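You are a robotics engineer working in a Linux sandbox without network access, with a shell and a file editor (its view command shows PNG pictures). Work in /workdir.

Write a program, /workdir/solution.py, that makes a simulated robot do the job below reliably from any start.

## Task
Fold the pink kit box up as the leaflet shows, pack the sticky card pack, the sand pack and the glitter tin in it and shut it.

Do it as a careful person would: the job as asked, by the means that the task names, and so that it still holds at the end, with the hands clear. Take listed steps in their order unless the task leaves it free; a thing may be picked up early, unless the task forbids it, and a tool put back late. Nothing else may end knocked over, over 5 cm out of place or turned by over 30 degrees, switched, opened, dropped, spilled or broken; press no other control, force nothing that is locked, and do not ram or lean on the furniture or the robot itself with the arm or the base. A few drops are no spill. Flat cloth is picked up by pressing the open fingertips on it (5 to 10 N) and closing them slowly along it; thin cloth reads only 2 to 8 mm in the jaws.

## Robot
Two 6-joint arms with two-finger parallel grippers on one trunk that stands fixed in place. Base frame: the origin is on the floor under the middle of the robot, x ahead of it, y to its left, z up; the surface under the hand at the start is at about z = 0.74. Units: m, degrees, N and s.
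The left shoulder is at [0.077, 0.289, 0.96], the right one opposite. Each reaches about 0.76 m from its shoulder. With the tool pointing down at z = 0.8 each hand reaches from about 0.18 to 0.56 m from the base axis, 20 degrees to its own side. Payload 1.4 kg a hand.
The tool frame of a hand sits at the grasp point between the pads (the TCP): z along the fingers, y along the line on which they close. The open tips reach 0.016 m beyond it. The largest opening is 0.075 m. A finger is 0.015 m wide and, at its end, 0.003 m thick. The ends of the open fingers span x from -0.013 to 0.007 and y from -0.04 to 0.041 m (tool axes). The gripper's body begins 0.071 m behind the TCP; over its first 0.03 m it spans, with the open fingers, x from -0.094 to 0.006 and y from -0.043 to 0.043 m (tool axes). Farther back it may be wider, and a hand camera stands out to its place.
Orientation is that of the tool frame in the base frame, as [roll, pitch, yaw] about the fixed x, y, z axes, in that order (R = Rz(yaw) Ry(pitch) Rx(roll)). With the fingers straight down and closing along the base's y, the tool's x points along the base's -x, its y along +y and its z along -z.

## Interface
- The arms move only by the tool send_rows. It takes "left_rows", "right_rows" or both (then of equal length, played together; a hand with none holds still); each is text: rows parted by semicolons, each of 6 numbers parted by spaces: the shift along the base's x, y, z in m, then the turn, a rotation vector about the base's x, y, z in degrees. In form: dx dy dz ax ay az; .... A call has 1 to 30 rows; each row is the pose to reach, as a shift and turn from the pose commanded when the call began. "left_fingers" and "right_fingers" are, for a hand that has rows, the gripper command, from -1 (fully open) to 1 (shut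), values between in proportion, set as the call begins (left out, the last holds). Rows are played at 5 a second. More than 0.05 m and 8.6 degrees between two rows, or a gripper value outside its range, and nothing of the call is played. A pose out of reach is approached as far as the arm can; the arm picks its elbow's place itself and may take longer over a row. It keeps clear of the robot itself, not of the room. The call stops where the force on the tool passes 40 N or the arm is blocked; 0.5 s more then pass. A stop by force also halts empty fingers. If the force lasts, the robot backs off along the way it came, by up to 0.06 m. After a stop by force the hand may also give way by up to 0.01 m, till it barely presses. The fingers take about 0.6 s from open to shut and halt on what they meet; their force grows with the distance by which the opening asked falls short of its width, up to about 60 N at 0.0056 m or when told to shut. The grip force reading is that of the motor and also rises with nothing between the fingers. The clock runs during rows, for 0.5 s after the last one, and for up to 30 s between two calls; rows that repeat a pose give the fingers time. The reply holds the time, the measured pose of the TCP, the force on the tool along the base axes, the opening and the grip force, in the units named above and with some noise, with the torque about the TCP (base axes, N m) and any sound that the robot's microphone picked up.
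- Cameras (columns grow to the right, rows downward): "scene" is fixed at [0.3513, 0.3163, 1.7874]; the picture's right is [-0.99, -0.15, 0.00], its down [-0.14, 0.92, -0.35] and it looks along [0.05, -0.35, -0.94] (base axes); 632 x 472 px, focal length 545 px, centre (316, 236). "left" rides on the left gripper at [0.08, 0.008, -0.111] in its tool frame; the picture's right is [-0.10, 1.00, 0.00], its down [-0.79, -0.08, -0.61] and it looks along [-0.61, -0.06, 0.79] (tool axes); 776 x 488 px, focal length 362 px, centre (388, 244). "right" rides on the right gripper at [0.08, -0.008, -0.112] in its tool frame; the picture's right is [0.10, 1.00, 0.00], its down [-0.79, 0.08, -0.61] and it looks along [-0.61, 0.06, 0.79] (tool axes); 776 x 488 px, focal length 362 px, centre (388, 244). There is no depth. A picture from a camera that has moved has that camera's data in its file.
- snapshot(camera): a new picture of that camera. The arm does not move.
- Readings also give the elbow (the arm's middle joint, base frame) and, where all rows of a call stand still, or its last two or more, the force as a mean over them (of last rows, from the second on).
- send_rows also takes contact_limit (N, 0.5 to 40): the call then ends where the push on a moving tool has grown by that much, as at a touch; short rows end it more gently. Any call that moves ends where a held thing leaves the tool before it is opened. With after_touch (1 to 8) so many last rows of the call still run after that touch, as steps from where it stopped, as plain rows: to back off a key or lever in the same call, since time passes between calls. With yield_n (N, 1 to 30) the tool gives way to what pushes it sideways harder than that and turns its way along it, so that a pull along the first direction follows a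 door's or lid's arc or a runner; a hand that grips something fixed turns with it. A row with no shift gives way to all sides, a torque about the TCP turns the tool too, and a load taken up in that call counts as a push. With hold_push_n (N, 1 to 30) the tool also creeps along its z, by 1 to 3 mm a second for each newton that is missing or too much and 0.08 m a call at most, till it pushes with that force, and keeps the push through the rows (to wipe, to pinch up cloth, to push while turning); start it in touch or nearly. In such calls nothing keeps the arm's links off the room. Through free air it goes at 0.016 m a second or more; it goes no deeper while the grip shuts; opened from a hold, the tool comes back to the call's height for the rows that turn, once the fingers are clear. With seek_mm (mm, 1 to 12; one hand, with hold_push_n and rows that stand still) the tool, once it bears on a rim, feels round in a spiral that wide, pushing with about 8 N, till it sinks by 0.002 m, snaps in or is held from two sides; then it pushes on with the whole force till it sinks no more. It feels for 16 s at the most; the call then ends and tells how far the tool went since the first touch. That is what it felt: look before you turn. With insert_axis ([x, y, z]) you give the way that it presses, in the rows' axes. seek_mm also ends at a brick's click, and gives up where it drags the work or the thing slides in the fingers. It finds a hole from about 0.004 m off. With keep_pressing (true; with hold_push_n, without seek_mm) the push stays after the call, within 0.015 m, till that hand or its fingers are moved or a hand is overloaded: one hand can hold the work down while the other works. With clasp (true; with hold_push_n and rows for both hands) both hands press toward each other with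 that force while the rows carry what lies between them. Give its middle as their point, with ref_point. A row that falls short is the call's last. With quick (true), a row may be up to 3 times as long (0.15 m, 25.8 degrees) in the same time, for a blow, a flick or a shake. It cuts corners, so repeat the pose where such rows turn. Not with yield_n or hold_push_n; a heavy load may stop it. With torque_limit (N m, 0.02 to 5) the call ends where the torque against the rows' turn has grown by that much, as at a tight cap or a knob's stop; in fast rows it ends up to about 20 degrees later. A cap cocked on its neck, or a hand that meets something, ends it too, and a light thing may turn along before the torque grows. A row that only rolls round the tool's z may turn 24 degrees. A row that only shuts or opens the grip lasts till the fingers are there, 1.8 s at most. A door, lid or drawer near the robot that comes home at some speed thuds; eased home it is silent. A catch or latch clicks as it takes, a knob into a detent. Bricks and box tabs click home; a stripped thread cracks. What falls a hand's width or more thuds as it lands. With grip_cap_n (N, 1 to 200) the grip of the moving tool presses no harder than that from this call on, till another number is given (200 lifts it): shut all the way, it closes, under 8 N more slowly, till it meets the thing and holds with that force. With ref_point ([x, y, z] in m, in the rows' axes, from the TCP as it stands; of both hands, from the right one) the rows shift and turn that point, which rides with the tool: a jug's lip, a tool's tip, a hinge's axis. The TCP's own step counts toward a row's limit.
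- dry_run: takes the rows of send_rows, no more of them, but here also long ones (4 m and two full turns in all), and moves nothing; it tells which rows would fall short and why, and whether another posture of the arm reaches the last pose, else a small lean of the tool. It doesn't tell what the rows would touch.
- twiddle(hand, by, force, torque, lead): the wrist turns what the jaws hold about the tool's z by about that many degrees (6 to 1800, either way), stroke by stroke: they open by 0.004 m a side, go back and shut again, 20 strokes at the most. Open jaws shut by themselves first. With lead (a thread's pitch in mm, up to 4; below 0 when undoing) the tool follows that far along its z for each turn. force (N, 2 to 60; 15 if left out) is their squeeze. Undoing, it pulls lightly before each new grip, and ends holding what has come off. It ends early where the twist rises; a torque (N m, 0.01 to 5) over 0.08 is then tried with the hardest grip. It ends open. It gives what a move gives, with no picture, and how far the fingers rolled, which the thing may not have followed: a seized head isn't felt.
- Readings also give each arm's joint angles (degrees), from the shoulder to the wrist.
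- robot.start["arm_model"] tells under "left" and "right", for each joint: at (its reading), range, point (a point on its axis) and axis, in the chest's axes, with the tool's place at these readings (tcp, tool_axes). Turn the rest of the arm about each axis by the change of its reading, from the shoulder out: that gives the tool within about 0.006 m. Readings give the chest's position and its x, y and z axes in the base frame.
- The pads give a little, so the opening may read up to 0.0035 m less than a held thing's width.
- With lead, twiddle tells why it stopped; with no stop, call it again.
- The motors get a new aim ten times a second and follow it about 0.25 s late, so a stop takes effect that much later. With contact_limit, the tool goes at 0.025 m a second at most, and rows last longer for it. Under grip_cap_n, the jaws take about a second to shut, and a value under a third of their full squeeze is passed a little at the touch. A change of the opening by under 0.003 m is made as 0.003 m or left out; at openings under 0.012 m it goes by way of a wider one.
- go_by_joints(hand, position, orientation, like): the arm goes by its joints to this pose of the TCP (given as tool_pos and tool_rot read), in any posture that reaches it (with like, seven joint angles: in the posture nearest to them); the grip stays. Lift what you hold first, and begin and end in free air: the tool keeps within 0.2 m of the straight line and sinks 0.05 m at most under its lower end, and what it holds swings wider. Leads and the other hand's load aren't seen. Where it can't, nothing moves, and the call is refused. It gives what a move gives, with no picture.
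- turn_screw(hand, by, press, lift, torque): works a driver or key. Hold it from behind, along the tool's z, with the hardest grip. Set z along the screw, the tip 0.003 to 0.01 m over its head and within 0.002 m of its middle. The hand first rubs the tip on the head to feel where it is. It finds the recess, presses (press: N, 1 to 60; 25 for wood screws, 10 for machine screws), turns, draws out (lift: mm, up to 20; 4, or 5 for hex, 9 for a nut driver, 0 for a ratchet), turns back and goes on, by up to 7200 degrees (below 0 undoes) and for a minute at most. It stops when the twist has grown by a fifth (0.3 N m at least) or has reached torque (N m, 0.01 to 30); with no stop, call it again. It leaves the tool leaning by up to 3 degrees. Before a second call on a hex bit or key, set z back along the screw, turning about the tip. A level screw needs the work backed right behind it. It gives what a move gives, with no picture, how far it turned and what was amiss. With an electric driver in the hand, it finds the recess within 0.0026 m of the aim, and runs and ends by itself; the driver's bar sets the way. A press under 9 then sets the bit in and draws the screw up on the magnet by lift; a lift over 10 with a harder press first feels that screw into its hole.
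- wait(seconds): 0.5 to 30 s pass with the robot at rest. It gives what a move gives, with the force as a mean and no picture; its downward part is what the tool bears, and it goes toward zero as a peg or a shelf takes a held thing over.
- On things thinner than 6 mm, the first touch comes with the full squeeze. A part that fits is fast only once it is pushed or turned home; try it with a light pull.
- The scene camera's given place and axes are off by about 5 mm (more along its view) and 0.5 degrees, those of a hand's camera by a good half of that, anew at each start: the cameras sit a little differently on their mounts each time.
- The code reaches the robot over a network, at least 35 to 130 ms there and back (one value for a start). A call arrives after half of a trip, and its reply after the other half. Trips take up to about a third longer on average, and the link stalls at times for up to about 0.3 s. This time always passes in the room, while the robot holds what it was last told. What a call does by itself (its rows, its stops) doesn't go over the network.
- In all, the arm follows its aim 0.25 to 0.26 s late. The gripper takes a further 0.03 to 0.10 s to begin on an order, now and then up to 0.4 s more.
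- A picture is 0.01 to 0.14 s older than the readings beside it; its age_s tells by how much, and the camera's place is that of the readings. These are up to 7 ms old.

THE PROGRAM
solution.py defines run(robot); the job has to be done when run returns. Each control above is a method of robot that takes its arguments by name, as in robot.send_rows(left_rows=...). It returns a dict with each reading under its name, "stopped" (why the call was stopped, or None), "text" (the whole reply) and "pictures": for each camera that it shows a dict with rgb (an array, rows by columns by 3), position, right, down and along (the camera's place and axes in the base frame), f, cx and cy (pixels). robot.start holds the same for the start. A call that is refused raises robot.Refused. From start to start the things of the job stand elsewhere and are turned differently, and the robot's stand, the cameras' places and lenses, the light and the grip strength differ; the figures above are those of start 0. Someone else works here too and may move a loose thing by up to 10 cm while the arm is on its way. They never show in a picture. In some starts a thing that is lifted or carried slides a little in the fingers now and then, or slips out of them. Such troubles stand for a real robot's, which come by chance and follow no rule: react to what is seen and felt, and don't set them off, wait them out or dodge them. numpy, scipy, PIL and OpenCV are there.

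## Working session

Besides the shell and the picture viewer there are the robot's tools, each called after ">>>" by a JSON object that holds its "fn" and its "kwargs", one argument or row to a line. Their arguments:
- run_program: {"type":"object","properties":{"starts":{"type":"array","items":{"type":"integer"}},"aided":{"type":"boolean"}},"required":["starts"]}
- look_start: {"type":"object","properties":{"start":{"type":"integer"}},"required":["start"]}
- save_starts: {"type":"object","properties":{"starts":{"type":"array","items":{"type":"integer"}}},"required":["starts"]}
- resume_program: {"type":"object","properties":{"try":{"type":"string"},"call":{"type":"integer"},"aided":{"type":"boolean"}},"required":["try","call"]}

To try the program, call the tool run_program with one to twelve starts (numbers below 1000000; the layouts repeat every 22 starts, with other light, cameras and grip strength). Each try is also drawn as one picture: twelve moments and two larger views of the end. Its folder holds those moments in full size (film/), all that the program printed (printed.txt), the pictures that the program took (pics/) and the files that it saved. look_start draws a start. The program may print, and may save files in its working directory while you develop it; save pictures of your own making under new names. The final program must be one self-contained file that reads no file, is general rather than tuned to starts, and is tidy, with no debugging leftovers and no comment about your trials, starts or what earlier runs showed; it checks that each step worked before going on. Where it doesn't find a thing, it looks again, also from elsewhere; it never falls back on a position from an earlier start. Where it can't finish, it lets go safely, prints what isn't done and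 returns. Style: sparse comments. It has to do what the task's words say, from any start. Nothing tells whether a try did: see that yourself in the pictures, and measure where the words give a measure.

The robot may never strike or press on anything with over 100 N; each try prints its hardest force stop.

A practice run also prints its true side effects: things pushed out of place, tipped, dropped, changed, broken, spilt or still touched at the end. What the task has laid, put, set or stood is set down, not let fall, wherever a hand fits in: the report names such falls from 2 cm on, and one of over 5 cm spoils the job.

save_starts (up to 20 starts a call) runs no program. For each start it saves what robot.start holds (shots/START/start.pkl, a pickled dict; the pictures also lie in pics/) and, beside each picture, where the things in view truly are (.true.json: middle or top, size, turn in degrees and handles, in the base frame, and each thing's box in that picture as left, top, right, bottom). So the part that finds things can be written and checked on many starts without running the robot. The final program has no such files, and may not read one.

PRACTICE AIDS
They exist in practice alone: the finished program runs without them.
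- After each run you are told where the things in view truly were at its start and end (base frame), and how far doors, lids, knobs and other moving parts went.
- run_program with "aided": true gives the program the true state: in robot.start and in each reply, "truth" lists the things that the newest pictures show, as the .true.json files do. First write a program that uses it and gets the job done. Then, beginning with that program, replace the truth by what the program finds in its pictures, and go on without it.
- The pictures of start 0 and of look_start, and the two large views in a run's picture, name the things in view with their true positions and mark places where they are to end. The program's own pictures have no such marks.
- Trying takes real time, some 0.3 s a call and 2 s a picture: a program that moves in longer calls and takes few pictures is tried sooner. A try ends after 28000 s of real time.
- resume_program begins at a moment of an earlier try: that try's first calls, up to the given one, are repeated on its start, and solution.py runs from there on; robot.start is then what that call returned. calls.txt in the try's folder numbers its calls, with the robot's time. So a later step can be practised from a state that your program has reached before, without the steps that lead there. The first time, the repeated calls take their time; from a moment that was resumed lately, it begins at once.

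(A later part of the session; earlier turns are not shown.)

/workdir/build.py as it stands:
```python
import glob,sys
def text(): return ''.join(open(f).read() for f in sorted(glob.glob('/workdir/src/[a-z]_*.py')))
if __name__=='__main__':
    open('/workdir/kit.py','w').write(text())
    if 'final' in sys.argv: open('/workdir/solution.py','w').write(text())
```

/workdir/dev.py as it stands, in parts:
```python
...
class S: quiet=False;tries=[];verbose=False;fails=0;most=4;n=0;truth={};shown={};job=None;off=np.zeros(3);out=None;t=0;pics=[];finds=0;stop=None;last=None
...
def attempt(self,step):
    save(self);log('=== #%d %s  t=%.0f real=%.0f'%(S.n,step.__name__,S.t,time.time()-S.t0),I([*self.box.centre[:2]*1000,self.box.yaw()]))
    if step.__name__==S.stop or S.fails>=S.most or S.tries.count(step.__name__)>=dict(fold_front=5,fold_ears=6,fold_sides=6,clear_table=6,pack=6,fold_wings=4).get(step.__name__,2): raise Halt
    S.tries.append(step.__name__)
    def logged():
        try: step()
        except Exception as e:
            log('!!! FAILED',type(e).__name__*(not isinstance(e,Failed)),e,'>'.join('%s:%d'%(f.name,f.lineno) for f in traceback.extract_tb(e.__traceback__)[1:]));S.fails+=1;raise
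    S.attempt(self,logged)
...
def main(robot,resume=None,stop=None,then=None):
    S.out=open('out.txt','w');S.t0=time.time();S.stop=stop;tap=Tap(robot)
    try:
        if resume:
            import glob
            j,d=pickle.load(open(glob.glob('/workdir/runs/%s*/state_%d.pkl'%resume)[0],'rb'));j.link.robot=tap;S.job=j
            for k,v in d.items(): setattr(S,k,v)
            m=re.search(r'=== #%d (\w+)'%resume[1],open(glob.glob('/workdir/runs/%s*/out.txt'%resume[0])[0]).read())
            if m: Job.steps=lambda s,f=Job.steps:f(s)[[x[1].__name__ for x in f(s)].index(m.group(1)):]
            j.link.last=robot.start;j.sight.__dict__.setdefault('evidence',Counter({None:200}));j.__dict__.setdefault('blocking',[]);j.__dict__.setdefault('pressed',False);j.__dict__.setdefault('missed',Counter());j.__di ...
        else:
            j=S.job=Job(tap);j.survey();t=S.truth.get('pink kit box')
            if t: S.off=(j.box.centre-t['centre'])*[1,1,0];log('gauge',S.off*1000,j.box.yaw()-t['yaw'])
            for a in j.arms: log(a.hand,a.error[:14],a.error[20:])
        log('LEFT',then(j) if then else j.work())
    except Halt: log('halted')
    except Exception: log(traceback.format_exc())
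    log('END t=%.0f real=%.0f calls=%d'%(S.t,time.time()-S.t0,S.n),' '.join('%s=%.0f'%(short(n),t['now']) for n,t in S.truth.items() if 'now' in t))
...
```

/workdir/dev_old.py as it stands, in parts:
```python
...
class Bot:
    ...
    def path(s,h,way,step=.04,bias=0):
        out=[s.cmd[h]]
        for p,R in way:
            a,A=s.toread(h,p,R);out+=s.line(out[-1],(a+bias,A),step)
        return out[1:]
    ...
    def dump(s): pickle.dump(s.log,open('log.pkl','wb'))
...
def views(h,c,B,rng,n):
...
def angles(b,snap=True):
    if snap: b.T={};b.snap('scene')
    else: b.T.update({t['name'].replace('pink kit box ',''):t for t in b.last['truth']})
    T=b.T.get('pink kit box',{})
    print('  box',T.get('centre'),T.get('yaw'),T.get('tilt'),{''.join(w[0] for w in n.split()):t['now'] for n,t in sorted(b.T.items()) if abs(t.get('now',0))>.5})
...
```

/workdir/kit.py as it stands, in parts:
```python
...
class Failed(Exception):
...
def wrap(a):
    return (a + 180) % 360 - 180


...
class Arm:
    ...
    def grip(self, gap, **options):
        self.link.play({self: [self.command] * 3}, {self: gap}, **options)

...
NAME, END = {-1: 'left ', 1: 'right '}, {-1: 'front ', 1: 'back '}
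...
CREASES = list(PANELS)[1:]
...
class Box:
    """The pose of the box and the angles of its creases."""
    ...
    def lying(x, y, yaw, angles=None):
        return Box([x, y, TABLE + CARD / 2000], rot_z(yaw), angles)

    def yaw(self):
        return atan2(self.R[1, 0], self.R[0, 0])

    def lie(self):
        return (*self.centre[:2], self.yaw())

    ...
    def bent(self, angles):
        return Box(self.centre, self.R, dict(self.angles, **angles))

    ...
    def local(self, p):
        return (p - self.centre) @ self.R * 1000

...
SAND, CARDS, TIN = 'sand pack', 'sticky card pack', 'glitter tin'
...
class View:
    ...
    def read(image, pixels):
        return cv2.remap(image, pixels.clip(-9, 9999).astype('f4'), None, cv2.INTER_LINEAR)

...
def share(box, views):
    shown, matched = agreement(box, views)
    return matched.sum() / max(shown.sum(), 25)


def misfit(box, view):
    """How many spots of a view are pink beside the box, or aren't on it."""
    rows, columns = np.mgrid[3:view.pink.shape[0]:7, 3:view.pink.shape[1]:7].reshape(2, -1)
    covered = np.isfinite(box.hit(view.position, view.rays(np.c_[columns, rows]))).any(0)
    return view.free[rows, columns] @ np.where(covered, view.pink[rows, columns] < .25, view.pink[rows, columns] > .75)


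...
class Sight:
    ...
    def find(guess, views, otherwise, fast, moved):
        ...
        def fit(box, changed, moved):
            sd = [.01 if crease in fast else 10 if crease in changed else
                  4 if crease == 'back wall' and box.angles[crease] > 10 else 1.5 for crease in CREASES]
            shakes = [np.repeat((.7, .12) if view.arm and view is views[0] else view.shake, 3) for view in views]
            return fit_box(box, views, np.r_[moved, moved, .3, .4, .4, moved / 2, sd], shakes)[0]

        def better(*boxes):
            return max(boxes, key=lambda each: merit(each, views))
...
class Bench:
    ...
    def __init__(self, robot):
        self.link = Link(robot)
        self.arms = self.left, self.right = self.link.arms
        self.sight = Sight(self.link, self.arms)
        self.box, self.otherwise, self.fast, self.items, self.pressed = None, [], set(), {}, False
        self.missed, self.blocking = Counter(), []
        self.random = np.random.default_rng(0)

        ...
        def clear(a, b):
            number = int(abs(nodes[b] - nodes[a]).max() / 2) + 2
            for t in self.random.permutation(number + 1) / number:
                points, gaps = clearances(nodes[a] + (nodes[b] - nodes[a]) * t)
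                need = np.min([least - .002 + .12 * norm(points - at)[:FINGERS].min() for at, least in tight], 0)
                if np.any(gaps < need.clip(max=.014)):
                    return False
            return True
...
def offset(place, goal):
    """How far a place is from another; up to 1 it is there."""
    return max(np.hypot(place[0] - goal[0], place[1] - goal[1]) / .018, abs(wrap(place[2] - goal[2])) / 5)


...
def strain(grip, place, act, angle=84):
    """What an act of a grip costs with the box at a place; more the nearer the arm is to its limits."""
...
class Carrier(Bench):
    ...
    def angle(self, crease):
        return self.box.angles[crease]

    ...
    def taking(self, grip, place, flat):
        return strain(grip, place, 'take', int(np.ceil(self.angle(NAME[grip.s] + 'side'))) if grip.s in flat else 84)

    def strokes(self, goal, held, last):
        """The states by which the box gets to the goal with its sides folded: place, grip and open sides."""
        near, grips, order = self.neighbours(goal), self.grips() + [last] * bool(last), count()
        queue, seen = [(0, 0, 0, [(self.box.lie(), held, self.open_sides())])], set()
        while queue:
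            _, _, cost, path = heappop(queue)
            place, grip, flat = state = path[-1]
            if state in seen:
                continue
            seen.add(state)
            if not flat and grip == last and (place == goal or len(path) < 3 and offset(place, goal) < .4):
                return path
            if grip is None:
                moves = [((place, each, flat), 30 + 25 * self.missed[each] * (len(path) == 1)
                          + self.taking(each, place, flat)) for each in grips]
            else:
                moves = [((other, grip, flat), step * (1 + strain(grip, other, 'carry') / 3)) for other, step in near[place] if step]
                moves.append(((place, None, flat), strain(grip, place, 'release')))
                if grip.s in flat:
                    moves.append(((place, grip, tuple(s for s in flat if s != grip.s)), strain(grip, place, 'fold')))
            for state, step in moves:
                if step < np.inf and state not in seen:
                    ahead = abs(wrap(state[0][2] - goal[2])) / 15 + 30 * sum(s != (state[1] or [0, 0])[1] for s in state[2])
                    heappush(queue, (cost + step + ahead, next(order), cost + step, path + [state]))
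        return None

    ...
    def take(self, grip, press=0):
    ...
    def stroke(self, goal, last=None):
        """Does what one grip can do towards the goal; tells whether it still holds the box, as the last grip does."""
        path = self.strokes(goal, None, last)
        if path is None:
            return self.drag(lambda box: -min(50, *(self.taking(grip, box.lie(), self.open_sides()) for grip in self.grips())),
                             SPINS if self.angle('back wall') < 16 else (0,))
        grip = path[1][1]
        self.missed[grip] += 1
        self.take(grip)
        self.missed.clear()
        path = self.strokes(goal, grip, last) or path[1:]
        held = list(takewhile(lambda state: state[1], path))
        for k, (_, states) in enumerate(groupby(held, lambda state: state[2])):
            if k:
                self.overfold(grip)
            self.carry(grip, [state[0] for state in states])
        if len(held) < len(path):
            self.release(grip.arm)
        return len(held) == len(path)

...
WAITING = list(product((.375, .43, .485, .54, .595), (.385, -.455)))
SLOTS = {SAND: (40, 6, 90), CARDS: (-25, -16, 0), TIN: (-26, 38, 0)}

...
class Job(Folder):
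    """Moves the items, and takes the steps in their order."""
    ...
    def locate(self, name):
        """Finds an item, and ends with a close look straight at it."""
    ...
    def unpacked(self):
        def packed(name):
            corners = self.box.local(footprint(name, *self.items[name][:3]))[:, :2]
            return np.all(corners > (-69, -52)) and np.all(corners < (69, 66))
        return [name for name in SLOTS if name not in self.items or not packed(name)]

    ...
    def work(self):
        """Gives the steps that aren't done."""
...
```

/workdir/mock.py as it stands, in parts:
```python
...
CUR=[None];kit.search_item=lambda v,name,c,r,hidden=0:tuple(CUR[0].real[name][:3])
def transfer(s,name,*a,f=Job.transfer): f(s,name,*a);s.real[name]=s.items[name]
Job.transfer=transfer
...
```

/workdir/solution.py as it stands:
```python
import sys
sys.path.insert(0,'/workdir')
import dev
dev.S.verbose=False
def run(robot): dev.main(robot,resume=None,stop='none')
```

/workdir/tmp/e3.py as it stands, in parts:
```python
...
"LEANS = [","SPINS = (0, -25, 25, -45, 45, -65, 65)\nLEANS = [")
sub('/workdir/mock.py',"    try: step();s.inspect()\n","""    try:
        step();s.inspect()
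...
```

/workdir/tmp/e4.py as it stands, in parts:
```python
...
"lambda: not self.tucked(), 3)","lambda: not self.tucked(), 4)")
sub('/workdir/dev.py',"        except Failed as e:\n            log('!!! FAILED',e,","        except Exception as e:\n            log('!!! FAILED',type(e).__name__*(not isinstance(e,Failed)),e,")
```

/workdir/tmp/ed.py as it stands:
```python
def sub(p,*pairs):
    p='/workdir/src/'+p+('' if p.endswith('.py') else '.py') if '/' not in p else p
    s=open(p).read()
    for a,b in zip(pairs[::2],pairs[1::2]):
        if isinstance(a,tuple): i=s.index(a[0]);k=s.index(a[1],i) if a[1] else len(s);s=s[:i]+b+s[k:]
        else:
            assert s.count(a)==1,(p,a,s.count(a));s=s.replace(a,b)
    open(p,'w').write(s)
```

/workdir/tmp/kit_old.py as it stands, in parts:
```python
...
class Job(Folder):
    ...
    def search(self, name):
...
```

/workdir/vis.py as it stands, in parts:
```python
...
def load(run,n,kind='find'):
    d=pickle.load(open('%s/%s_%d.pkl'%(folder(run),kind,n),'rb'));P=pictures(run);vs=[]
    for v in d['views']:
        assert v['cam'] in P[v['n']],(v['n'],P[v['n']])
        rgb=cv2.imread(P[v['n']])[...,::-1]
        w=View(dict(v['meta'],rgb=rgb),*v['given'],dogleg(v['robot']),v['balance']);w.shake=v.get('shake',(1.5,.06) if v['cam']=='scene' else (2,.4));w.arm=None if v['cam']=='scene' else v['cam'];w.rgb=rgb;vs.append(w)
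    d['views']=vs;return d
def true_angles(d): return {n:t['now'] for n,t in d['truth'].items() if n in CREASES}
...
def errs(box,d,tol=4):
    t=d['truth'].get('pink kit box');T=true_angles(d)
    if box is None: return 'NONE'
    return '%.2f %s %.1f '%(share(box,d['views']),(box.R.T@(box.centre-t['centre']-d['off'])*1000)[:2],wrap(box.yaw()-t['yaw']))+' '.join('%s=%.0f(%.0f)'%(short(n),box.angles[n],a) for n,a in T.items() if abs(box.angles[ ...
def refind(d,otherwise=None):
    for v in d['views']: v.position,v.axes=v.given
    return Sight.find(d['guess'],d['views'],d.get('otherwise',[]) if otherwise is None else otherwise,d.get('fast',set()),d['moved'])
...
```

View /workdir/tmp/a.png

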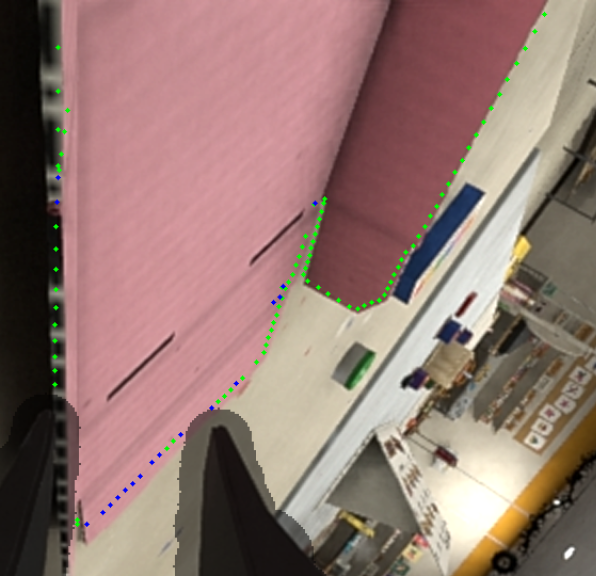

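```bash
cd /workdir; cat > tmp/zreg.py <<'X'
import sys
sys.path.insert(0,'/workdir')
from vis import *
import kit
cv2.setNumThreads(1)
real=kit.fit_box;Z=[.3,.12]
def fb(g,views,sd,shakes,rounds=8):
    sd=sd.copy();sd[2]=Z[0];shakes=[s.copy() for s in shakes];shakes[0][3:5]=Z[1];return real(g,views,sd,shakes,rounds)
kit.fit_box=fb
V=[(.3,.12),(1.2,.12),(2.5,.12),(2,.3)]
rows=[]
for R in sorted(glob.glob('/workdir/runs/095*'))[int(sys.argv[1])::2]:
    run=os.path.basename(R)
    for f in sorted(glob.glob(R+'/find_*.pkl'),key=lambda f:int(re.findall(r'(\d+).pkl',f)[0])):
        n=int(re.findall(r'(\d+).pkl',f)[0]);p=pickle.load(open(f,'rb'))
        if any(v['cam']=='scene' for v in p['views']) or 'pink kit box' not in p['fresh']: continue
        d=load(run,n);t=d['truth']['pink kit box'];row=[]
        for Z[:] in V:
            b=refind(d)
            row.append([np.nan]*4 if b is None else [*(b.R.T@(b.centre-t['centre']-d['off'])*1000)[:2],wrap(b.yaw()-t['yaw']),share(b,d['views'])])
        rows.append((run,n,np.array(row)))
        pickle.dump(rows,open('/workdir/tmp/z%s.pkl'%sys.argv[1],'wb'))
X
export OMP_NUM_THREADS=1 OPENBLAS_NUM_THREADS=1; (timeout 550 python3 tmp/zreg.py 0 & timeout 550 python3 tmp/zreg.py 1; wait); python3 - <<'X'
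import pickle,numpy as np
np.set_printoptions(precision=2,suppress=True,linewidth=200)
rows=pickle.load(open('/workdir/tmp/z0.pkl','rb'))+pickle.load(open('/workdir/tmp/z1.pkl','rb'))
A=np.array([r[2] for r in rows]);E=np.hypot(A[...,0],A[...,1])
print(len(A),'rms',np.sqrt(np.nanmean(E**2,0)),'p95',np.nanpercentile(E,95,0),'max',np.nanmax(E,0),'yaw',np.sqrt(np.nanmean(A[...,2]**2,0)),'share',np.nanmean(A[...,3],0),np.isnan(E).sum(0))
for r,e in zip(rows,E):
    if np.nanmax(e)>6: print(r[0],r[1],e)
X
```

```text
327 rms [2.73 2.65 2.59 2.52] p95 [4.79 4.69 4.46 4.42] max [12.46 12.37 12.04 10.95] yaw [0.54 0.54 0.53 0.54] share [0.92 0.92 0.9  0.92] [0 0 0 0]
095_start73 153 [6.18 6.1  6.07 5.83]
095_start73 216 [7.82 6.7  5.46 5.03]
095_start73 240 [6.29 5.05 3.81 3.75]
095_start73 683 [6.36 6.32 6.3  6.  ]
095_start77 508 [6.72 5.18 4.42 3.95]
095_start77 720 [8.48 8.02 7.14 6.38]
095_start64 225 [6.39 5.4  4.38 4.49]
095_start79 265 [12.46 12.37 12.04 10.95]
095_start79 272 [8.77 8.96 8.57 7.93]
```

```bash
cd /workdir; cat > tmp/e1.py <<'X'
import sys;sys.path.insert(0,'/workdir/tmp')
from ed import sub
sub('e_sight',"""            shakes = [np.repeat((.7, .12) if view.arm and view is views[0] else view.shake, 3) for view in views]
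""","""            shakes = [np.array([.7, .7, 2, .3, .3, .12]) if view.arm and view is views[0] else np.repeat(view.shake, 3)
                      for view in views]
""")
sub('f_bench',"self.missed, self.blocking = Counter(), []","self.missed, self.blocking = [], []")
sub('g_fold',"""        return strain(grip, place, 'take', int(np.ceil(self.angle(NAME[grip.s] + 'side'))) if grip.s in flat else 84)
""","""        misses = sum(each == grip and offset(at, place) < 2 for each, at in self.missed)
        return 25 * misses + strain(grip, place, 'take', int(np.ceil(self.angle(NAME[grip.s] + 'side'))) if grip.s in flat else 84)
""","""                moves = [((place, each, flat), 30 + 25 * self.missed[each] * (len(path) == 1)
                          + self.taking(each, place, flat)) for each in grips]
""","""                moves = [((place, each, flat), 30 + self.taking(each, place, flat)) for each in grips]
""","""        self.missed[grip] += 1
        self.take(grip)
        self.missed.clear()
""","""        self.missed.append((grip, self.box.lie()))
        self.take(grip)
        self.missed.pop()
""")
sub('/workdir/dev.py',"j.__dict__.setdefault('missed',Counter());","j.missed=j.missed if isinstance(j.missed,list) else [];","fold_sides=6","fold_sides=9")
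X
python3 tmp/e1.py; python3 build.py; grep -E "learn|gauge" runs/095_start64/out.txt | cut -c1-90; grep -E "look slr" runs/095_start64/out.txt | head -8 | cut -c1-70; grep -B3 -A25 "transfer:2111>pack STOP\|2111>pack.*STOP" runs/095_start64/out.txt | cut -c1-150
```

```text
#7 learn left True 0.91 [  2.7 -11.    6.6] [2.9 2.5 0. ] 
#11 learn left True 0.96 [16.   6.9 -1.4] [ 0.2  1.5 -0.8] 
#12 learn scene False 0.00 [0. 0. 0.] [-0. -0.  0.] 
#16 learn left True 0.90 [ 5.5 -2.2  0.2] [ 0.1 -1.5  0.8] 
#17 learn scene False 0.00 [0. 0. 0.] [-0. -0.  0.] 
#21 learn left True 0.95 [-1.8  1.4  1.5] [-0.   0.2 -0. ] 
#22 learn scene False 0.00 [0. 0. 0.] [-0. -0.  0.] 
#26 learn left True 0.92 [0.5 0.6 0.5] [ 0.1 -0.   0. ] 
#27 learn scene False 0.00 [0. 0. 0.] [-0. -0.  0.] 
#31 learn left True 0.92 [ 0.1 -0.4  0.5] [ 0.   0.4 -0.1] 
#32 learn scene False 0.00 [0. 0. 0.] [-0. -0.  0.] 
#34 learn left True 0.96 [-1.2  3.5 -0.5] [-0.2 -0.   0.7] 
#35 learn scene False 0.00 [0. 0. 0.] [-0. -0.  0.] 
#39 learn left True 0.91 [ 0.4 -0.3  0.2] [-0.2 -0.1 -0. ] 
#40 learn scene False 0.00 [0. 0. 0.] [-0. -0.  0.] 
#45 learn right True 0.88 [ 0.8 11.4 -1.1] [-1.   0.4  0.9] 
#46 learn scene True 0.99 [-1.3 -3.3  0.3] [-0.2  0.8  0.4] 
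#50 learn right True 0.89 [ 2.4  5.3 -0.6] [-0.8  0.7 -0.1] 
#54 learn right True 0.97 [ 0.6 -3.7 -0.7] [-0.   0.1 -0. ] 
#58 learn right True 0.91 [ 0.6 -0.4 -0.6] [-0.  -0.  -0.2] 
#60 learn right True 0.90 [-1.1 -3.1  0.6] [-0.1  0.   0.6] 
#64 learn right True 0.96 [-1.2 -1.   0.6] [-0.1 -0.1 -0. ] 
#66 learn right True 0.87 [-1.2  1.6  0.8] [-0.1  0.  -0.4] 
gauge [-3.1  3.8  0. ] 0.38059752461977325
#103 look slr 0.93 moved[1 0] 0.3 err[1 0] 1  
#134 look slr 0.93 moved[-1 0] -0.4 err[0 0] 0  
#169 look slr 0.93 moved[1 0] 0.2 err[1 0] 0  
#183 look slr 0.91 moved[-4 -11] -0.4 err[1 0] 0  
#222 look slr 0.93 moved[2 3] -0.9 err[0 -1] 1 ls-5  
#259 look slr 0.97 moved[-1 2] 0.3 err[0 -1] 0  
#282 look slr 0.99 moved[0 2] 0.3 err[0 0] 0  
#305 look slr 0.99 moved[-1 0] 0.2 err[-1 0] 0  
=== #619 pack  t=890 real=1202 [418 -17 179]
#623 spot scp right [326 -436 94 740] err [3 0] 0 
#627 spot scp right [326 -437 94 740] err [3 -1] 0 
#634 transfer:2111>pack R e[108 89 13] F[5 13 302] g34.2 q[36 25 109 41 100 79] miss[ -0.8 -28.3  40.9  -5.2   4.   41.8] scp=[286 -125 748 -61 0] STO
!!! FAILED  stopped in row 26 (right hand): the held thing left the tool; the commanded pose is now the measured one pack:2171>transfer:2111>move:369>
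#640 look slr 0.97 moved[0 0] 0.2 err[-1 0] 1  
=== #641 pack  t=923 real=1234 [418 -17 180]
#647 spot scp right [283 -122 119 740] err [0 -1] 0 
#652 spot scp left [283 -121 119 740] err [0 1] 0 
#659 transfer:2111>pack L e[3 -3 1] F[-1 1 2] g51.6 scp=[445 -3 774 -1 10]
#660 settle:381>transfer L e[-1 2 -1] F[-1 0 -5] g51.6 scp=[449 -5 772 0 10]
#662 transfer:2116>pack L e[2 -3 1] F[-1 1 -2] g51.6 scp=[446 -3 755 -1 10]
#665 transfer:2118>pack L e[3 -2 3] F[-1 1 -4] g51.6 scp=[447 -2 752 -1 2]
#671 look slr 0.95 moved[-1 0] -0.1 err[-2 -1] 0  
#675 spot scp left [445 1 -1 742] err [1 -1] 0 
#679 look slr 0.97 moved[0 0] 0.0 err[-2 -1] 0  
=== #680 pack  t=975 real=1287 [419 -17 179]
#684 spot gt left [485 385 0 740] err [-2 -1] 19 
#688 spot gt left [485 386 0 740] err [-2 0] 19 
#694 transfer:2111>pack L e[0 3 0] F[2 -3 7] g36.0 gt=[446 -63 783 -18 4]
#695 settle:381>transfer L e[0 0 -1] F[1 -2 4] g36.0 gt=[446 -60 781 -18 4]
#697 transfer:2116>pack L e[4 0 0] F[-2 0 -2] g36.0 gt=[445 -59 763 -18 3]
#699 settle:381>transfer L e[0 -1 -3] F[0 -1 3] g36.0 gt=[446 -60 759 -18 4]
#700 transfer:2118>pack L e[2 -1 0] F[-1 1 -2] g36.0 gt=[445 -59 753 -18 4]
#701 grip:384>transfer L e[1 0 -1] F[0 0 0] g44.0 gt=[445 -59 752 -18 0]
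#706 look slr 0.95 moved[0 -1] 0.0 err[-2 -2] 1  
#710 spot gt right [443 -56 0 742] err [1 -1] 18 
#714 look slr 0.96 moved[0 1] -0.2 err[-1 -1] 0  
=== #715 shut  t=1022 real=1341 [418 -17 179]
```

```bash
cd /workdir; python3 - <<'X'
from vis import *
out={n:[] for n in SLOTS}
for R in sorted(glob.glob('/workdir/runs/09[045]*')):
    m=re.search(r'=== #(\d+) shut',open(R+'/out.txt').read())
    if not m: continue
    j,d=pickle.load(open(R+'/state_%s.pkl'%m[1],'rb'));T=d['truth'];t=T['pink kit box'];b=Box.lying(*t['centre'][:2],t['yaw'])
    for n in SLOTS: out[n].append([*(b.local(np.array(T[n]['centre']))-[*SLOTS[n][:2],0]),wrap(2*(T[n]['yaw']-t['yaw']-SLOTS[n][2]))/2*(n!=TIN),T[n]['tilt']])
for n,v in out.items(): v=np.array(v);print(n,len(v),'mean',v.mean(0),'sd',v.std(0),'min',v.min(0),'max',v.max(0))
X
```

```text
sand pack 29 mean [-1.7  1.2 10.8 -0.   0. ] sd [2.  2.  0.  0.6 0. ] min [-11.1  -3.   10.8  -1.    0. ] max [-0.   6.7 10.8  1.   0. ]
sticky card pack 29 mean [0.3 1.4 9.8 0.1 0. ] sd [2.1 1.5 0.  0.7 0. ] min [-6.7 -4.5  9.8 -1.   0. ] max [4.  3.6 9.8 1.  0. ]
glitter tin 29 mean [-0.6  1.2 10.8  0.   0. ] sd [1.9 1.8 0.  0.  0. ] min [-7.6 -1.6 10.8  0.   0. ] max [ 2.   5.5 10.8  0.   0. ]
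```

```bash
cd /workdir; cat > tmp/e1.py <<'X'
import sys;sys.path.insert(0,'/workdir/tmp')
from ed import sub
sub('h_pack',"SLOTS = {SAND: (40, 6, 90), CARDS: (-25, -16, 0), TIN: (-26, 38, 0)}","SLOTS = {CARDS: (-28, -16, 0), SAND: (41, 6, 90), TIN: (-26, 38, 0)}",
"np.all(corners > (-69, -52)) and np.all(corners < (69, 66))","np.all(corners > (-71, -52)) and np.all(corners < (71, 66))")
sub('/workdir/mock.py',"def transfer(s,name,*a,f=Job.transfer): f(s,name,*a);","def transfer(s,name,*a,f=Job.transfer): s.notes.append('%s:%s%s'%(name[:2],a[0].hand[0],a[1]));f(s,name,*a);")
X
python3 tmp/e1.py; python3 build.py; (python3 mock.py '[0,7,13]' > tmp/m0.txt 2>&1 &  NOISE=1 python3 mock.py '[17,5,10]' > tmp/m1.txt 2>&1; wait); cut -c1-520 tmp/m0.txt tmp/m1.txt; grep -E "learn" runs/095_start77/out.txt | cut -c1-120 | head -12; grep -E "^#[0-9]+ (go|look|spot|settle|learn).*BOX=" runs/09[0-5]*/out.txt | grep -v "#1 go" | grep -E "go:|look" | cut -c1-170 | head -20; cat x.sh
```

```text
0 [  0.51  -0.08 -17.  ] [] [357, 2116] 51s sa:l(0, 0) st:r(180, 0) gl:l(180, 0) lever(l -1 1 25) l-1(43 -5 60)7 l-1(43 -5 60)0 fold_sides 24s l1(43 -5 60)0 l1(43 -5 105)3 r-1(42 -2 180)5 l0(42 -2 180)0 l0(48 -1 148)3 l0(49 6 172)3 l0(42 -2 180)3 st:r(180, 12) sa:l(0, 0) gl:l(210, 24)
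7 [  0.51  -0.12 -10.  ] [] [365, 2157] 51s sa:l(0, 0) st:r(180, 0) gl:l(0, 24) DRAG(43 -6 -56) fold_sides 10s lever(l -1 -1 0) r1(43 -6 -56)0 r1(43 -6 -56)0 fold_sides 21s l-1(34 -1 -150)8 l-1(34 -1 -150)0 l-1(42 -2 180)3 l0(42 -2 180)0 l0(48 -1 148)3 l0(49 6 172)3 l0(42 -2 180)3 st:r(180, 12) sa:l(0, 0) gl:l(330, 24)
13 [ 0.4  -0.12 29.  ] [] [359, 2134] 34s sa:l(0, 12) st:r(0, 0) gl:l(0, 0) DRAG(44 -11 60) lever(r -1 1 0) l1(43 -5 60)1 l1(43 -5 120)4 r-1(42 -2 180)4 r-1(42 -2 180)0 l0(42 -2 180)0 l0(48 -1 148)3 l0(49 6 172)3 l0(42 -2 180)3 st:r(0, 12) sa:l(0, 0) gl:l(30, 24)
17 [  0.48  -0.17 -11.  ] [] [393, 2408] 58s sa:l(0, 0) gl:l(120, 0) DRAG(42 -8 -57) fold_sides 10s lever(l -1 -1 0) r1(43 -7 -59)0 r1(43 -7 -59)0 fold_sides 21s l-1(34 -1 -150)8 l-1(34 -1 -150)0 l-1(42 -2 180)3 l-1(42 -2 180)1 l0(41 -2 179)0 l0(48 -1 148)3 l0(49 6 172)3 l0(42 -2 180)3 st:r(0, 12) sa:l(180, 0) st:l(0, 12) gl:l(150, 24) st:r(0, 0)
5 [  0.47   0.08 131.  ] [] [372, 2235] 27s sa:l(0, 0) st:r(0, 12) gl:l(180, 0) lever(l 1 1 0) l1(43 11 75)5 l1(43 11 105)2 r-1(42 -2 180)5 r-1(42 -2 180)0 l-1(42 -2 180)1 l0(41 -2 178)0 l0(48 -1 148)3 l0(49 6 172)3 l0(42 -2 180)3 st:r(0, 12) st:l(0, 12) sa:l(0, 0) gl:l(30, 24)
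10 [ 0.4  -0.05 69.  ] [] [367, 2157] 28s sa:l(180, 0) st:r(0, 0) gl:l(0, 36) DRAG(46 -4 69) lever(r -1 1 0) l1(43 -1 60)2 l1(43 -1 120)4 fold_sides 8s r-1(42 -2 180)4 r-1(42 -2 180)0 l1(42 -2 180)1 l0(42 -2 180)1 l0(48 -1 148)3 l0(49 6 172)2 l0(42 -2 180)3 st:r(0, 12) sa:l(180, 0) gl:l(270, 24)
#5 learn scene True 0.90 [ 2.7 -3.7 -4.6] [ 0.3  0.1 -0. ] 
#9 learn left True 0.98 [-8.2 -5.6  0.1] [-1.7 -3.   0.9] 
#13 learn left True 0.87 [-10.9   5.5  -2. ] [ 0.4 -0.2  0.1] 
#17 learn left True 0.91 [-0.4  3.8 -0.6] [-0.2 -0.4  0.4] 
#21 learn left True 0.93 [ 0.7  2.8 -0.3] [-0.3 -0.1  0.1] 
#23 learn left False 0.85 [ 2.2 -0.3  6.6] [-1.2 -2.3 -0.1] 
#25 learn scene True 0.90 [ 2.5 -1.2  0.5] [ 0.   0.1 -0. ] 
#29 learn left True 0.83 [ 0.6 -1.4 -0.9] [ 0.4 -0.1 -0.5] 
#33 learn left True 0.92 [-0.4  0.8  0.5] [-0.3  0.  -0. ] 
#36 learn left True 0.89 [ 0.5  1.2 -1.2] [0.  0.  0.3] 
#41 learn right True 0.92 [ 1.8 18.   5.1] [-0.5 -2.9  2.3] 
#45 learn right True 0.92 [ 8.2 -6.6  1.1] [-0.3 -0.6 -0.5] 
runs/090_start31/out.txt:#405 go:1245>reach L e[2 -1 -2] F[-1 0 2] g0.0 BOX=[429 -11 742 -179 0]
runs/090_start50/out.txt:#502 go:1245>reach R e[0 1 -4] F[-1 1 4] g32.0 BOX=[485 -7 742 149 0]
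runs/094_start48/out.txt:#382 go:1260>reach L e[7 -4 -1] F[-2 2 0] g0.0 BOX=[415 -18 742 179 0]
runs/094_start57/out.txt:#299 go:1260>reach R e[0 0 -1] F[1 1 5] g0.0 BOX=[430 -22 742 -179 0]
runs/095_start73/out.txt:#552 go:1276>reach R e[3 -1 -4] F[-1 0 1] g32.0 BOX=[413 -14 741 180 0]
runs/095_start87/out.txt:#500 go:1276>reach R e[8 2 -9] F[2 6 7] g32.0 BOX=[490 64 741 173 0]
#!/bin/bash
# x.sh module run call [verbose]: stub that runs an experiment
cd /workdir; python3 build.py
cat > solution.py <<Y
import sys
sys.path.insert(0,'/workdir');sys.path.insert(0,'/workdir/tmp')
import dev,$1
dev.S.verbose=${4:-False}
def run(robot): dev.main(robot,resume=('$2',$3),then=$1.then)
Y
```

```bash
cd /workdir; cat > tmp/e1.py <<'X'
import sys;sys.path.insert(0,'/workdir/tmp')
from ed import sub
sub('h_pack',"""        self.locate(name)
        x, y, yaw = SLOTS[name]
""","""        self.locate(name)
        if name not in self.unpacked():
            return
        x, y, yaw = SLOTS[name]
""")
X
python3 tmp/e1.py; python3 build.py; grep -h "=== .* \(shut\|fold_flap\|pack\)" runs/095_start{69,76,87,83}/out.txt
cat > tmp/xa.py <<'X'
import kit,dev
from kit import *
def then(self):
    real=kit.tucking;n=[0]
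    def tucking(*a,**k):
        n[0]+=1
        if n[0]==2: raise Failed('sabotage')
        return real(*a,**k)
    kit.tucking=tucking
    return self.work()
X
cat > tmp/xb.py <<'X'
import kit,dev
from kit import *
def then(self):
    real=kit.tucking
    def tucking(box,wall,angle,beyond,off=0,push=0):
        if dev.S.tries.count('shut')==1 and push: return real(box,wall,angle,beyond+14,off,0)
        return real(box,wall,angle,beyond,off,push)
    kit.tucking=tucking
    return self.work()
X
sed -i 's/fold_wings=4)/fold_wings=4,shut=4,press_lid=3)/' dev.py
```

```text
=== #530 fold_flap  t=788 real=1108 [491 62 172]
=== #566 pack  t=842 real=1194 [421 -17 -180]
=== #602 pack  t=889 real=1244 [419 -16 -179]
=== #639 pack  t=940 real=1297 [419 -17 -179]
=== #675 shut  t=989 real=1350 [420 -17 180]
=== #517 fold_flap  t=721 real=1031 [489 63 171]
=== #553 pack  t=772 real=1111 [414 -15 179]
=== #589 pack  t=817 real=1157 [413 -16 178]
=== #626 pack  t=865 real=1214 [412 -16 178]
=== #662 pack  t=906 real=1259 [413 -14 179]
=== #698 shut  t=953 real=1313 [413 -13 179]
=== #522 fold_flap  t=729 real=1013 [490 62 171]
=== #557 pack  t=779 real=1089 [416 -18 -180]
=== #592 pack  t=822 real=1131 [415 -18 -180]
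=== #628 pack  t=869 real=1186 [415 -18 -180]
=== #662 shut  t=914 real=1232 [415 -18 -180]
=== #523 fold_flap  t=745 real=1066 [493 62 172]
=== #558 pack  t=795 real=1145 [414 -17 180]
=== #594 pack  t=840 real=1194 [414 -17 -180]
=== #630 pack  t=889 real=1250 [414 -18 -180]
=== #666 shut  t=935 real=1298 [414 -18 180]
```

```bash
cd /workdir; ./x.sh xa 095_start69 675 True; sed -n '/=== #553 pack/,/=== #698/p' runs/095_start76/out.txt | grep -E "===|spot|2118|look" | cut -c1-130
```

```text
=== #553 pack  t=772 real=1111 [414 -15 179]
#557 spot sp left [373 384 322 740] err [2 -1] 0 
#561 spot sp left [374 384 322 740] err [3 -2] 0 
#574 transfer:2118>pack L e[0 -1 -2] F[0 1 7] g39.4 sp=[370 -20 752 -91 0]
#580 look slr 0.98 moved[2 1] -0.7 err[-1 0] -1  
#584 spot sp left [373 -20 269 742] err [2 1] 0 
#588 look slr 0.98 moved[0 0] -0.0 err[-2 0] -1  
=== #589 pack  t=817 real=1157 [413 -16 178]
#593 spot scp right [375 -454 124 740] err [0 4] 0 
#597 spot scp right [374 -455 124 740] err [-1 2] 0 
#611 transfer:2118>pack R e[0 2 -1] F[1 0 6] g51.1 scp=[436 -2 752 179 0]
#617 look slr 0.97 moved[1 1] -0.1 err[-1 1] -1  
#621 spot scp left [443 -4 -1 742] err [5 -2] 0 
#625 look slr 0.96 moved[0 -1] 0.1 err[-1 0] -1  
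=== #626 pack  t=865 real=1214 [412 -16 178]
#630 spot scp left [442 -3 -1 742] err [4 -1] 0 
#634 spot scp left [440 0 -1 742] err [2 2] 0 
#647 transfer:2118>pack L e[1 0 -1] F[0 0 -1] g51.1 scp=[434 0 751 178 0]
#653 look slr 0.97 moved[-1 -2] 0.4 err[-1 1] -0  
#657 spot scp left [441 -2 -2 742] err [4 -1] 0 
#661 look slr 0.97 moved[0 0] 0.1 err[-1 1] -0  
=== #662 pack  t=906 real=1259 [413 -14 179]
#666 spot gt left [487 386 0 740] err [4 -1] -21 
#670 spot gt left [485 386 0 740] err [2 -1] -21 
#683 transfer:2118>pack L e[1 -1 -1] F[0 -1 3] g36.3 gt=[435 -53 753 -158 0]
#689 look slr 0.97 moved[0 -1] -0.1 err[-1 0] -0  
#693 spot gt right [439 -53 0 742] err [2 0] -22 
#697 look slr 0.97 moved[0 0] -0.0 err[-1 0] -0  
=== #698 shut  t=953 real=1313 [413 -13 179]
```

>>> {"fn": "resume_program", "kwargs": {
  "try": "095_start69",
  "call": 675,
  "aided": true
}}

```text
start 69: the program ran to its end; ended at 1112 s after 77 calls; force stops 0; side effects: none; picture: runs/096_start69/film.png
truly, at the start (base frame, m): pink kit box middle [0.337, -0.063, 0.741], turned -117.0 degrees; sticky card pack middle [0.31, -0.341, 0.748], turned -173.0 degrees; pink kit box inside top [0.339, -0.063, 0.743], turned -117.0 degrees; sand pack middle [0.358, 0.359, 0.749], turned 105.0 degrees; glitter tin middle [0.582, 0.167, 0.749], turned 111.0 degrees; pink kit box right side middle [0.292, -0.151, 0.741], turned to -0.0 degrees (shut 90.0, open 0.0); pink kit box right back ear middle [0.373, -0.192, 0.741], turned to 0.0 degrees (shut 90.0, open 0.0); pink kit box back wall middle [0.419, -0.105, 0.741], turned to -0.0 degrees (shut 90.0, open 0.0); pink kit box front wall middle [0.256, -0.02, 0.741], turned to -0.0 degrees (shut 90.0, open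 0.0); pink kit box right front ear middle [0.208, -0.107, 0.741], turned to -0.0 degrees (shut 90.0, open 0.0); pink kit box wall top middle [0.233, -0.009, 0.741], turned to -0.0 degrees (shut 90.0, open 0.0); pink kit box left front ear middle [0.299, 0.069, 0.741], turned to -0.0 degrees (shut 90.0, open 0.0); pink kit box left side middle [0.383, 0.026, 0.741], turned to -0.0 degrees (shut 90.0, open 0.0); pink kit box inner wall middle [0.21, 0.003, 0.741], turned to 0.0 degrees (shut 90.0, open 0.0); pink kit box left back ear middle [0.464, -0.016, 0.741], turned to 0.0 degrees (shut 90.0, open 0.0); pink kit box right lid wing middle [0.458, -0.225, 0.741], turned to 0.0 degrees (shut 90.0, open 0.0)
truly, at the end (base frame, m): pink kit box middle [0.428, -0.019, 0.741], turned -173.0 degrees; sticky card pack middle [0.45, -0.002, 0.751], turned -173.0 degrees; pink kit box inside top [0.428, -0.02, 0.743], turned -173.0 degrees; sand pack middle [0.391, -0.03, 0.752], turned 96.0 degrees; glitter tin middle [0.456, -0.054, 0.752], turned 118.0 degrees; pink kit box lid flap middle [0.454, -0.239, 0.83], turned to 67.4 degrees (shut 90.0, open 0.0); pink kit box right lid wing middle [0.375, -0.189, 0.797], turned to 87.2 degrees (shut 90.0, open 0.0); pink kit box lid middle [0.448, -0.187, 0.781], turned to 20.8 degrees (shut 90.0, open 0.0); pink kit box left lid wing middle [0.524, -0.172, 0.796], turned to 69.8 degrees (shut 90.0, open 0.0); pink kit box right back ear middle [0.384, -0.089, 0.764], turned to 91.5 degrees (shut 90.0, open 0.0); pink kit box back wall middle [0.439, -0.11, 0.745], turned to 9.1 degrees (shut 90.0, open 0.0); pink kit box wall top middle [0.42, 0.047, 0.787], turned to 80.1 degrees (shut 90.0, open 0.0); pink kit box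 front wall middle [0.419, 0.05, 0.764], turned to 89.4 degrees (shut 90.0, open 0.0); pink kit box right side middle [0.351, -0.028, 0.764], turned to 88.8 degrees (shut 90.0, open 0.0); pink kit box left back ear middle [0.487, -0.077, 0.764], turned to 91.2 degrees (shut 90.0, open 0.0); pink kit box inner wall middle [0.42, 0.043, 0.765], turned to 98.9 degrees (shut 90.0, open 0.0)
truly, parts that move: pink kit box right side turns from 90 (shut) to 0 (open) degrees: -0 at the start, -0 to 149.2 on the way, 88.8 at the end; pink kit box right back ear turns from 90 (shut) to 0 (open) degrees: 0 at the start, -30.5 to 162.6 on the way, 91.5 at the end; pink kit box back wall turns from 90 (shut) to 0 (open) degrees: -0 at the start, -0.8 to 90.6 on the way, 9.1 at the end; pink kit box front wall turns from 90 (shut) to 0 (open) degrees: -0 at the start, -0.1 to 90.7 on the way, 89.4 at the end; pink kit box right front ear turns from 90 (shut) to 0 (open) degrees: -0 at the start, -29.9 to 158.8 on the way, 89.6 at the end; pink kit box wall top turns from 90 (shut) to 0 (open) degrees: -0 at the start, -0 to 95 on the way, 80.1 at the end; pink kit box left front ear turns from 90 (shut) to 0 (open) degrees: -0 at the start, -33.6 to 157.8 on the way, 89.6 at the end; pink kit box left side turns from 90 (shut) to 0 (open) degrees: -0 at the start, -0 to 150 on the way, 88.8 at the end
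Trouble: sabotage
```

```bash
cd /workdir; cat runs/096_start69/out.txt | sed -n '8,200p' | cut -c1-170
```

```text
#687 shut:1907 R e[2 -2 -1] F[-1 -2 0] g0.0 l=4
#688 shut:1908 R e[-4 -1 -3] F[2 0 -2] g65.8 bw=91 l=44
#689 shut:1909 R e[-2 2 -4] F[1 -3 -3] g65.8 l=55
#690 shut:1911 L e[-1 2 -1] F[0 -3 2] g10.0
#691 shut:1913 L e[-3 4 -2] F[1 -2 5] g42.2
#692 look l 0.97 moved[-1 -1] -0.3 err[0 3] -0  
!!! FAILED  sabotage shut:1916>tucking:7
#693 let_go:1348 R e[0 0 0] F[0 -1 -1] g65.6
#694 grip:384>let_go R e[0 0 0] F[0 0 0] g74.8 BOX=[419 -10 741 180 0]
#695 let_go:1350 R e[-3 1 -2] F[2 -2 -1] g74.6 scp=[443 5 751 -180 0] bw=72 l=38
#697 go:1277>rest R e[-1 -1 -2] F[1 1 5] g74.6 bw=49 l=29
#700 look slr 0.74 moved[-1 -5] 0.3 err[-2 2] -0 l+32 bw+52 2.2s 
#701 
=== #701 shut  t=1031 real=52 [421 -14 180]
#703 look l 0.70 moved[2 0] -0.1 err[1 2] -0 bw+59 l+33  
#704 land:1319>shut L e[4 1 2] F[-2 -1 0] g10.0
#707 land:1321>shut L e[1 4 7] F[-1 0 -3] g9.9
#708 shut:1900 L e[0 2 -4] F[0 0 -15] g10.9
#711 LOOK FAILED look:1295>reach
#712 look rls 0.69 moved[1 12] 0.6 err[2 12] 0 l+29  
#713 shut:1907 R e[5 -2 2] F[-3 -5 -2] g0.0 bw=22 l=21
#714 shut:1908 R e[-1 1 -7] F[1 0 -1] g65.6 gt=[447 -49 752 113 0] bw=8 llw=62
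#715 shut:1909 R e[1 0 -4] F[0 -1 -1] g65.6 sp=[384 -20 752 91 0] bw=10 l=23
#716 shut:1911 L e[-1 1 -2] F[0 -3 2] g10.0 BOX=[421 -14 741 -177 0] scp=[445 1 751 -177 0] sp=[384 -23 752 92 0] gt=[447 -52 752 113 0] llw=65
#717 shut:1913 L e[-6 6 -1] F[2 -2 3] g42.2
#718 look l 0.84 moved[-5 -5] 2.3 err[-1 5] -0 bw+89 l+56 llw+26  
#719 shut:1917 L e[2 2 -2] F[-1 -3 7] g42.2
#720 shut:1918 L e[0 1 -1] F[0 -1 7] g42.2
#723 shut:1922 L e[0 3 -3] F[-1 0 -1] g42.2 R e[1 1 -4] F[0 -1 2] g65.8
#724 shut:1922 L e[0 7 -3] F[-1 0 5] g42.2 R e[0 -2 -2] F[0 -1 2] g65.8 llw=67
#725 shut:1922 L e[0 11 -3] F[-1 0 3] g42.2 R e[1 -4 0] F[0 -1 2] g65.8 llw=70
#726 shut:1922 L e[2 12 -2] F[-1 -1 5] g42.2 R e[1 -5 0] F[0 -1 1] g65.8
#727 shut:1922 L e[2 10 -2] F[-1 -2 7] g42.2 R e[1 -5 0] F[0 -1 1] g65.8
#728 shut:1922 L e[-1 2 -3] F[1 -2 3] g42.2 R e[2 -2 -2] F[0 0 0] g65.8
#729 shut:1925 L e[-2 4 -3] F[0 -2 4] g42.2
#730 press_home:1934>shut L e[-1 0 -4] F[0 0 -3] g42.2
#731 press_home:1937>shut
#732 shut:1927 R e[-2 1 -1] F[1 -2 -3] g65.8 BOX=[428 -19 741 -173 0] scp=[450 -2 751 -173 0] sp=[391 -30 752 96 0] gt=[456 -54 752 118 0] l=21
#733 shut:1928 L e[-2 -1 -3] F[1 0 5] g42.2
#738 look slr 0.86 moved[-7 6] 3.1 err[0 -2] -1 lf+24 l+61 llw+21 bw+89 wt+9 iw-9  
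#739 
=== #739 press_lid  t=1090 real=115 [429 -21 -174]
#741 look l 0.77 moved[-2 1] 0.6 err[-3 0] -0 wt+9 iw-9 bw+97 lf+24 l+49  
#742 press_lid:1942 L e[6 -5 -2] F[-3 1 14] g0.0
#743 press_home:1934>press_lid L e[0 0 -6] F[-1 -1 9] g0.0
#744 press_home:1937>press_lid
#745 press_lid:1945 L e[-2 2 -4] F[0 -1 8] g0.0
#746 press_home:1934>press_lid L e[-1 0 -6] F[0 -1 3] g0.0
#747 press_home:1937>press_lid
#748 press_lid:1945 L e[-1 -2 -3] F[0 1 6] g0.0
#752 look slr 0.92 moved[2 -3] 0.0 err[0 -3] -0 lf+24 l+63 llw+21 bw+87 wt+9 iw-9  
LEFT []
END t=1112 real=130 calls=752 rs=89 rbe=92 bw=9 fw=89 rfe=90 wt=80 ls=89 iw=99 lbe=91 lfe=90 rlw=87 l=21 llw=70 lf=67
```

```bash
cd /workdir; cat > tmp/e1.py <<'X'
import sys;sys.path.insert(0,'/workdir/tmp')
from ed import sub
sub('e_sight','''def doubtful(''','''def search_lid(box, views):
    """The back wall and the lid as they best explain where the views are pink."""
    options = [box.bent({'back wall': wall, 'lid': lid}) for wall, lid in product(range(2, 91, 11), repeat=2)]
    return min(options, key=lambda option: sum(misfit(option, view) for view in views))


def doubtful(''',
'''        for crease in CREASES:
            if crease in changed - fast and''','''        if 'lid' in changed and not all(view.arm for view in views):
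            box = better(box, fit(search_lid(box, views), changed, 2))
        for crease in CREASES:
            if crease in changed - fast and''')
X
python3 tmp/e1.py; python3 build.py; cat > tmp/t1.py <<'X'
import sys,time
sys.path.insert(0,'/workdir')
from vis import *
for n in (700,712,738,752):
    d=load('096_start69',n);t=time.time();b=refind(d);print(n,errs(b,d),'%.1fs'%(time.time()-t))
for R in sorted(glob.glob('/workdir/runs/095*'))[:int(sys.argv[1])]:
    run=os.path.basename(R);o=[]
    for f in sorted(glob.glob(R+'/find_*.pkl'),key=lambda f:int(re.findall(r'(\d+).pkl',f)[0])):
        n=int(re.findall(r'(\d+).pkl',f)[0]);p=pickle.load(open(f,'rb'))
        if 'lid' not in set().union(*p['otherwise']) or not any(v['cam']=='scene' for v in p['views']): continue
        d=load(run,n);b=refind(d);T=true_angles(d);o.append('%d: %.0f(%.0f) %.0f(%.0f)'%(n,b.angles['back wall'],T['back wall'],b.angles['lid'],T['lid']))
    print(run,*o,sep=' | ',flush=True)
X
python3 tmp/t1.py 12
```

```text
700 0.98 [-1.   0.9] -0.4  2.7s
712 0.69 [ 2.2 12.2] 0.4 bw=114(48) l=59(29) 0.3s
738 0.83 [-0.6 -0.9] -0.5 bw=2(9) wt=89(80) iw=90(99) l=26(21) llw=89(70) 2.6s
752 0.86 [-0.2 -0.3] -0.2 wt=89(80) iw=90(99) llw=89(70) lf=90(67) 2.6s
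095_start61 | 439: 35(35) 1(2) | 691: 91(87) 87(90) | 705: 92(87) 86(94)
095_start64 | 462: 34(35) 0(0) | 752: 87(87) 90(89) | 766: 90(87) 88(93)
095_start66 | 459: 35(35) 1(2) | 714: 91(90) 87(90) | 728: 88(87) 90(94)
095_start69 | 458: 34(35) 0(0) | 711: 88(90) 89(90) | 725: 85(87) 92(94)
095_start70 | 491: 33(34) -0(0) | 745: 90(90) 88(91) | 759: 89(90) 89(92)
095_start72 | 450: 35(35) -0(2) | 700: 99(90) 79(90) | 714: 81(90) 95(91)
095_start73 | 450: 36(35) -0(2) | 718: 89(89) 88(92) | 732: 88(89) 89(93)
095_start76 | 444: 34(34) -0(0) | 734: 89(90) 89(92) | 748: 88(90) 90(92)
095_start77 | 455: 34(34) -0(0) | 740: 91(90) 87(91) | 754: 91(90) 88(92)
095_start79
095_start83 | 450: 34(35) 0(0) | 702: 89(90) 89(90) | 716: 88(90) 90(91)
095_start87 | 449: 34(34) -1(0) | 697: 91(89) 87(91) | 711: 91(89) 87(92)
```

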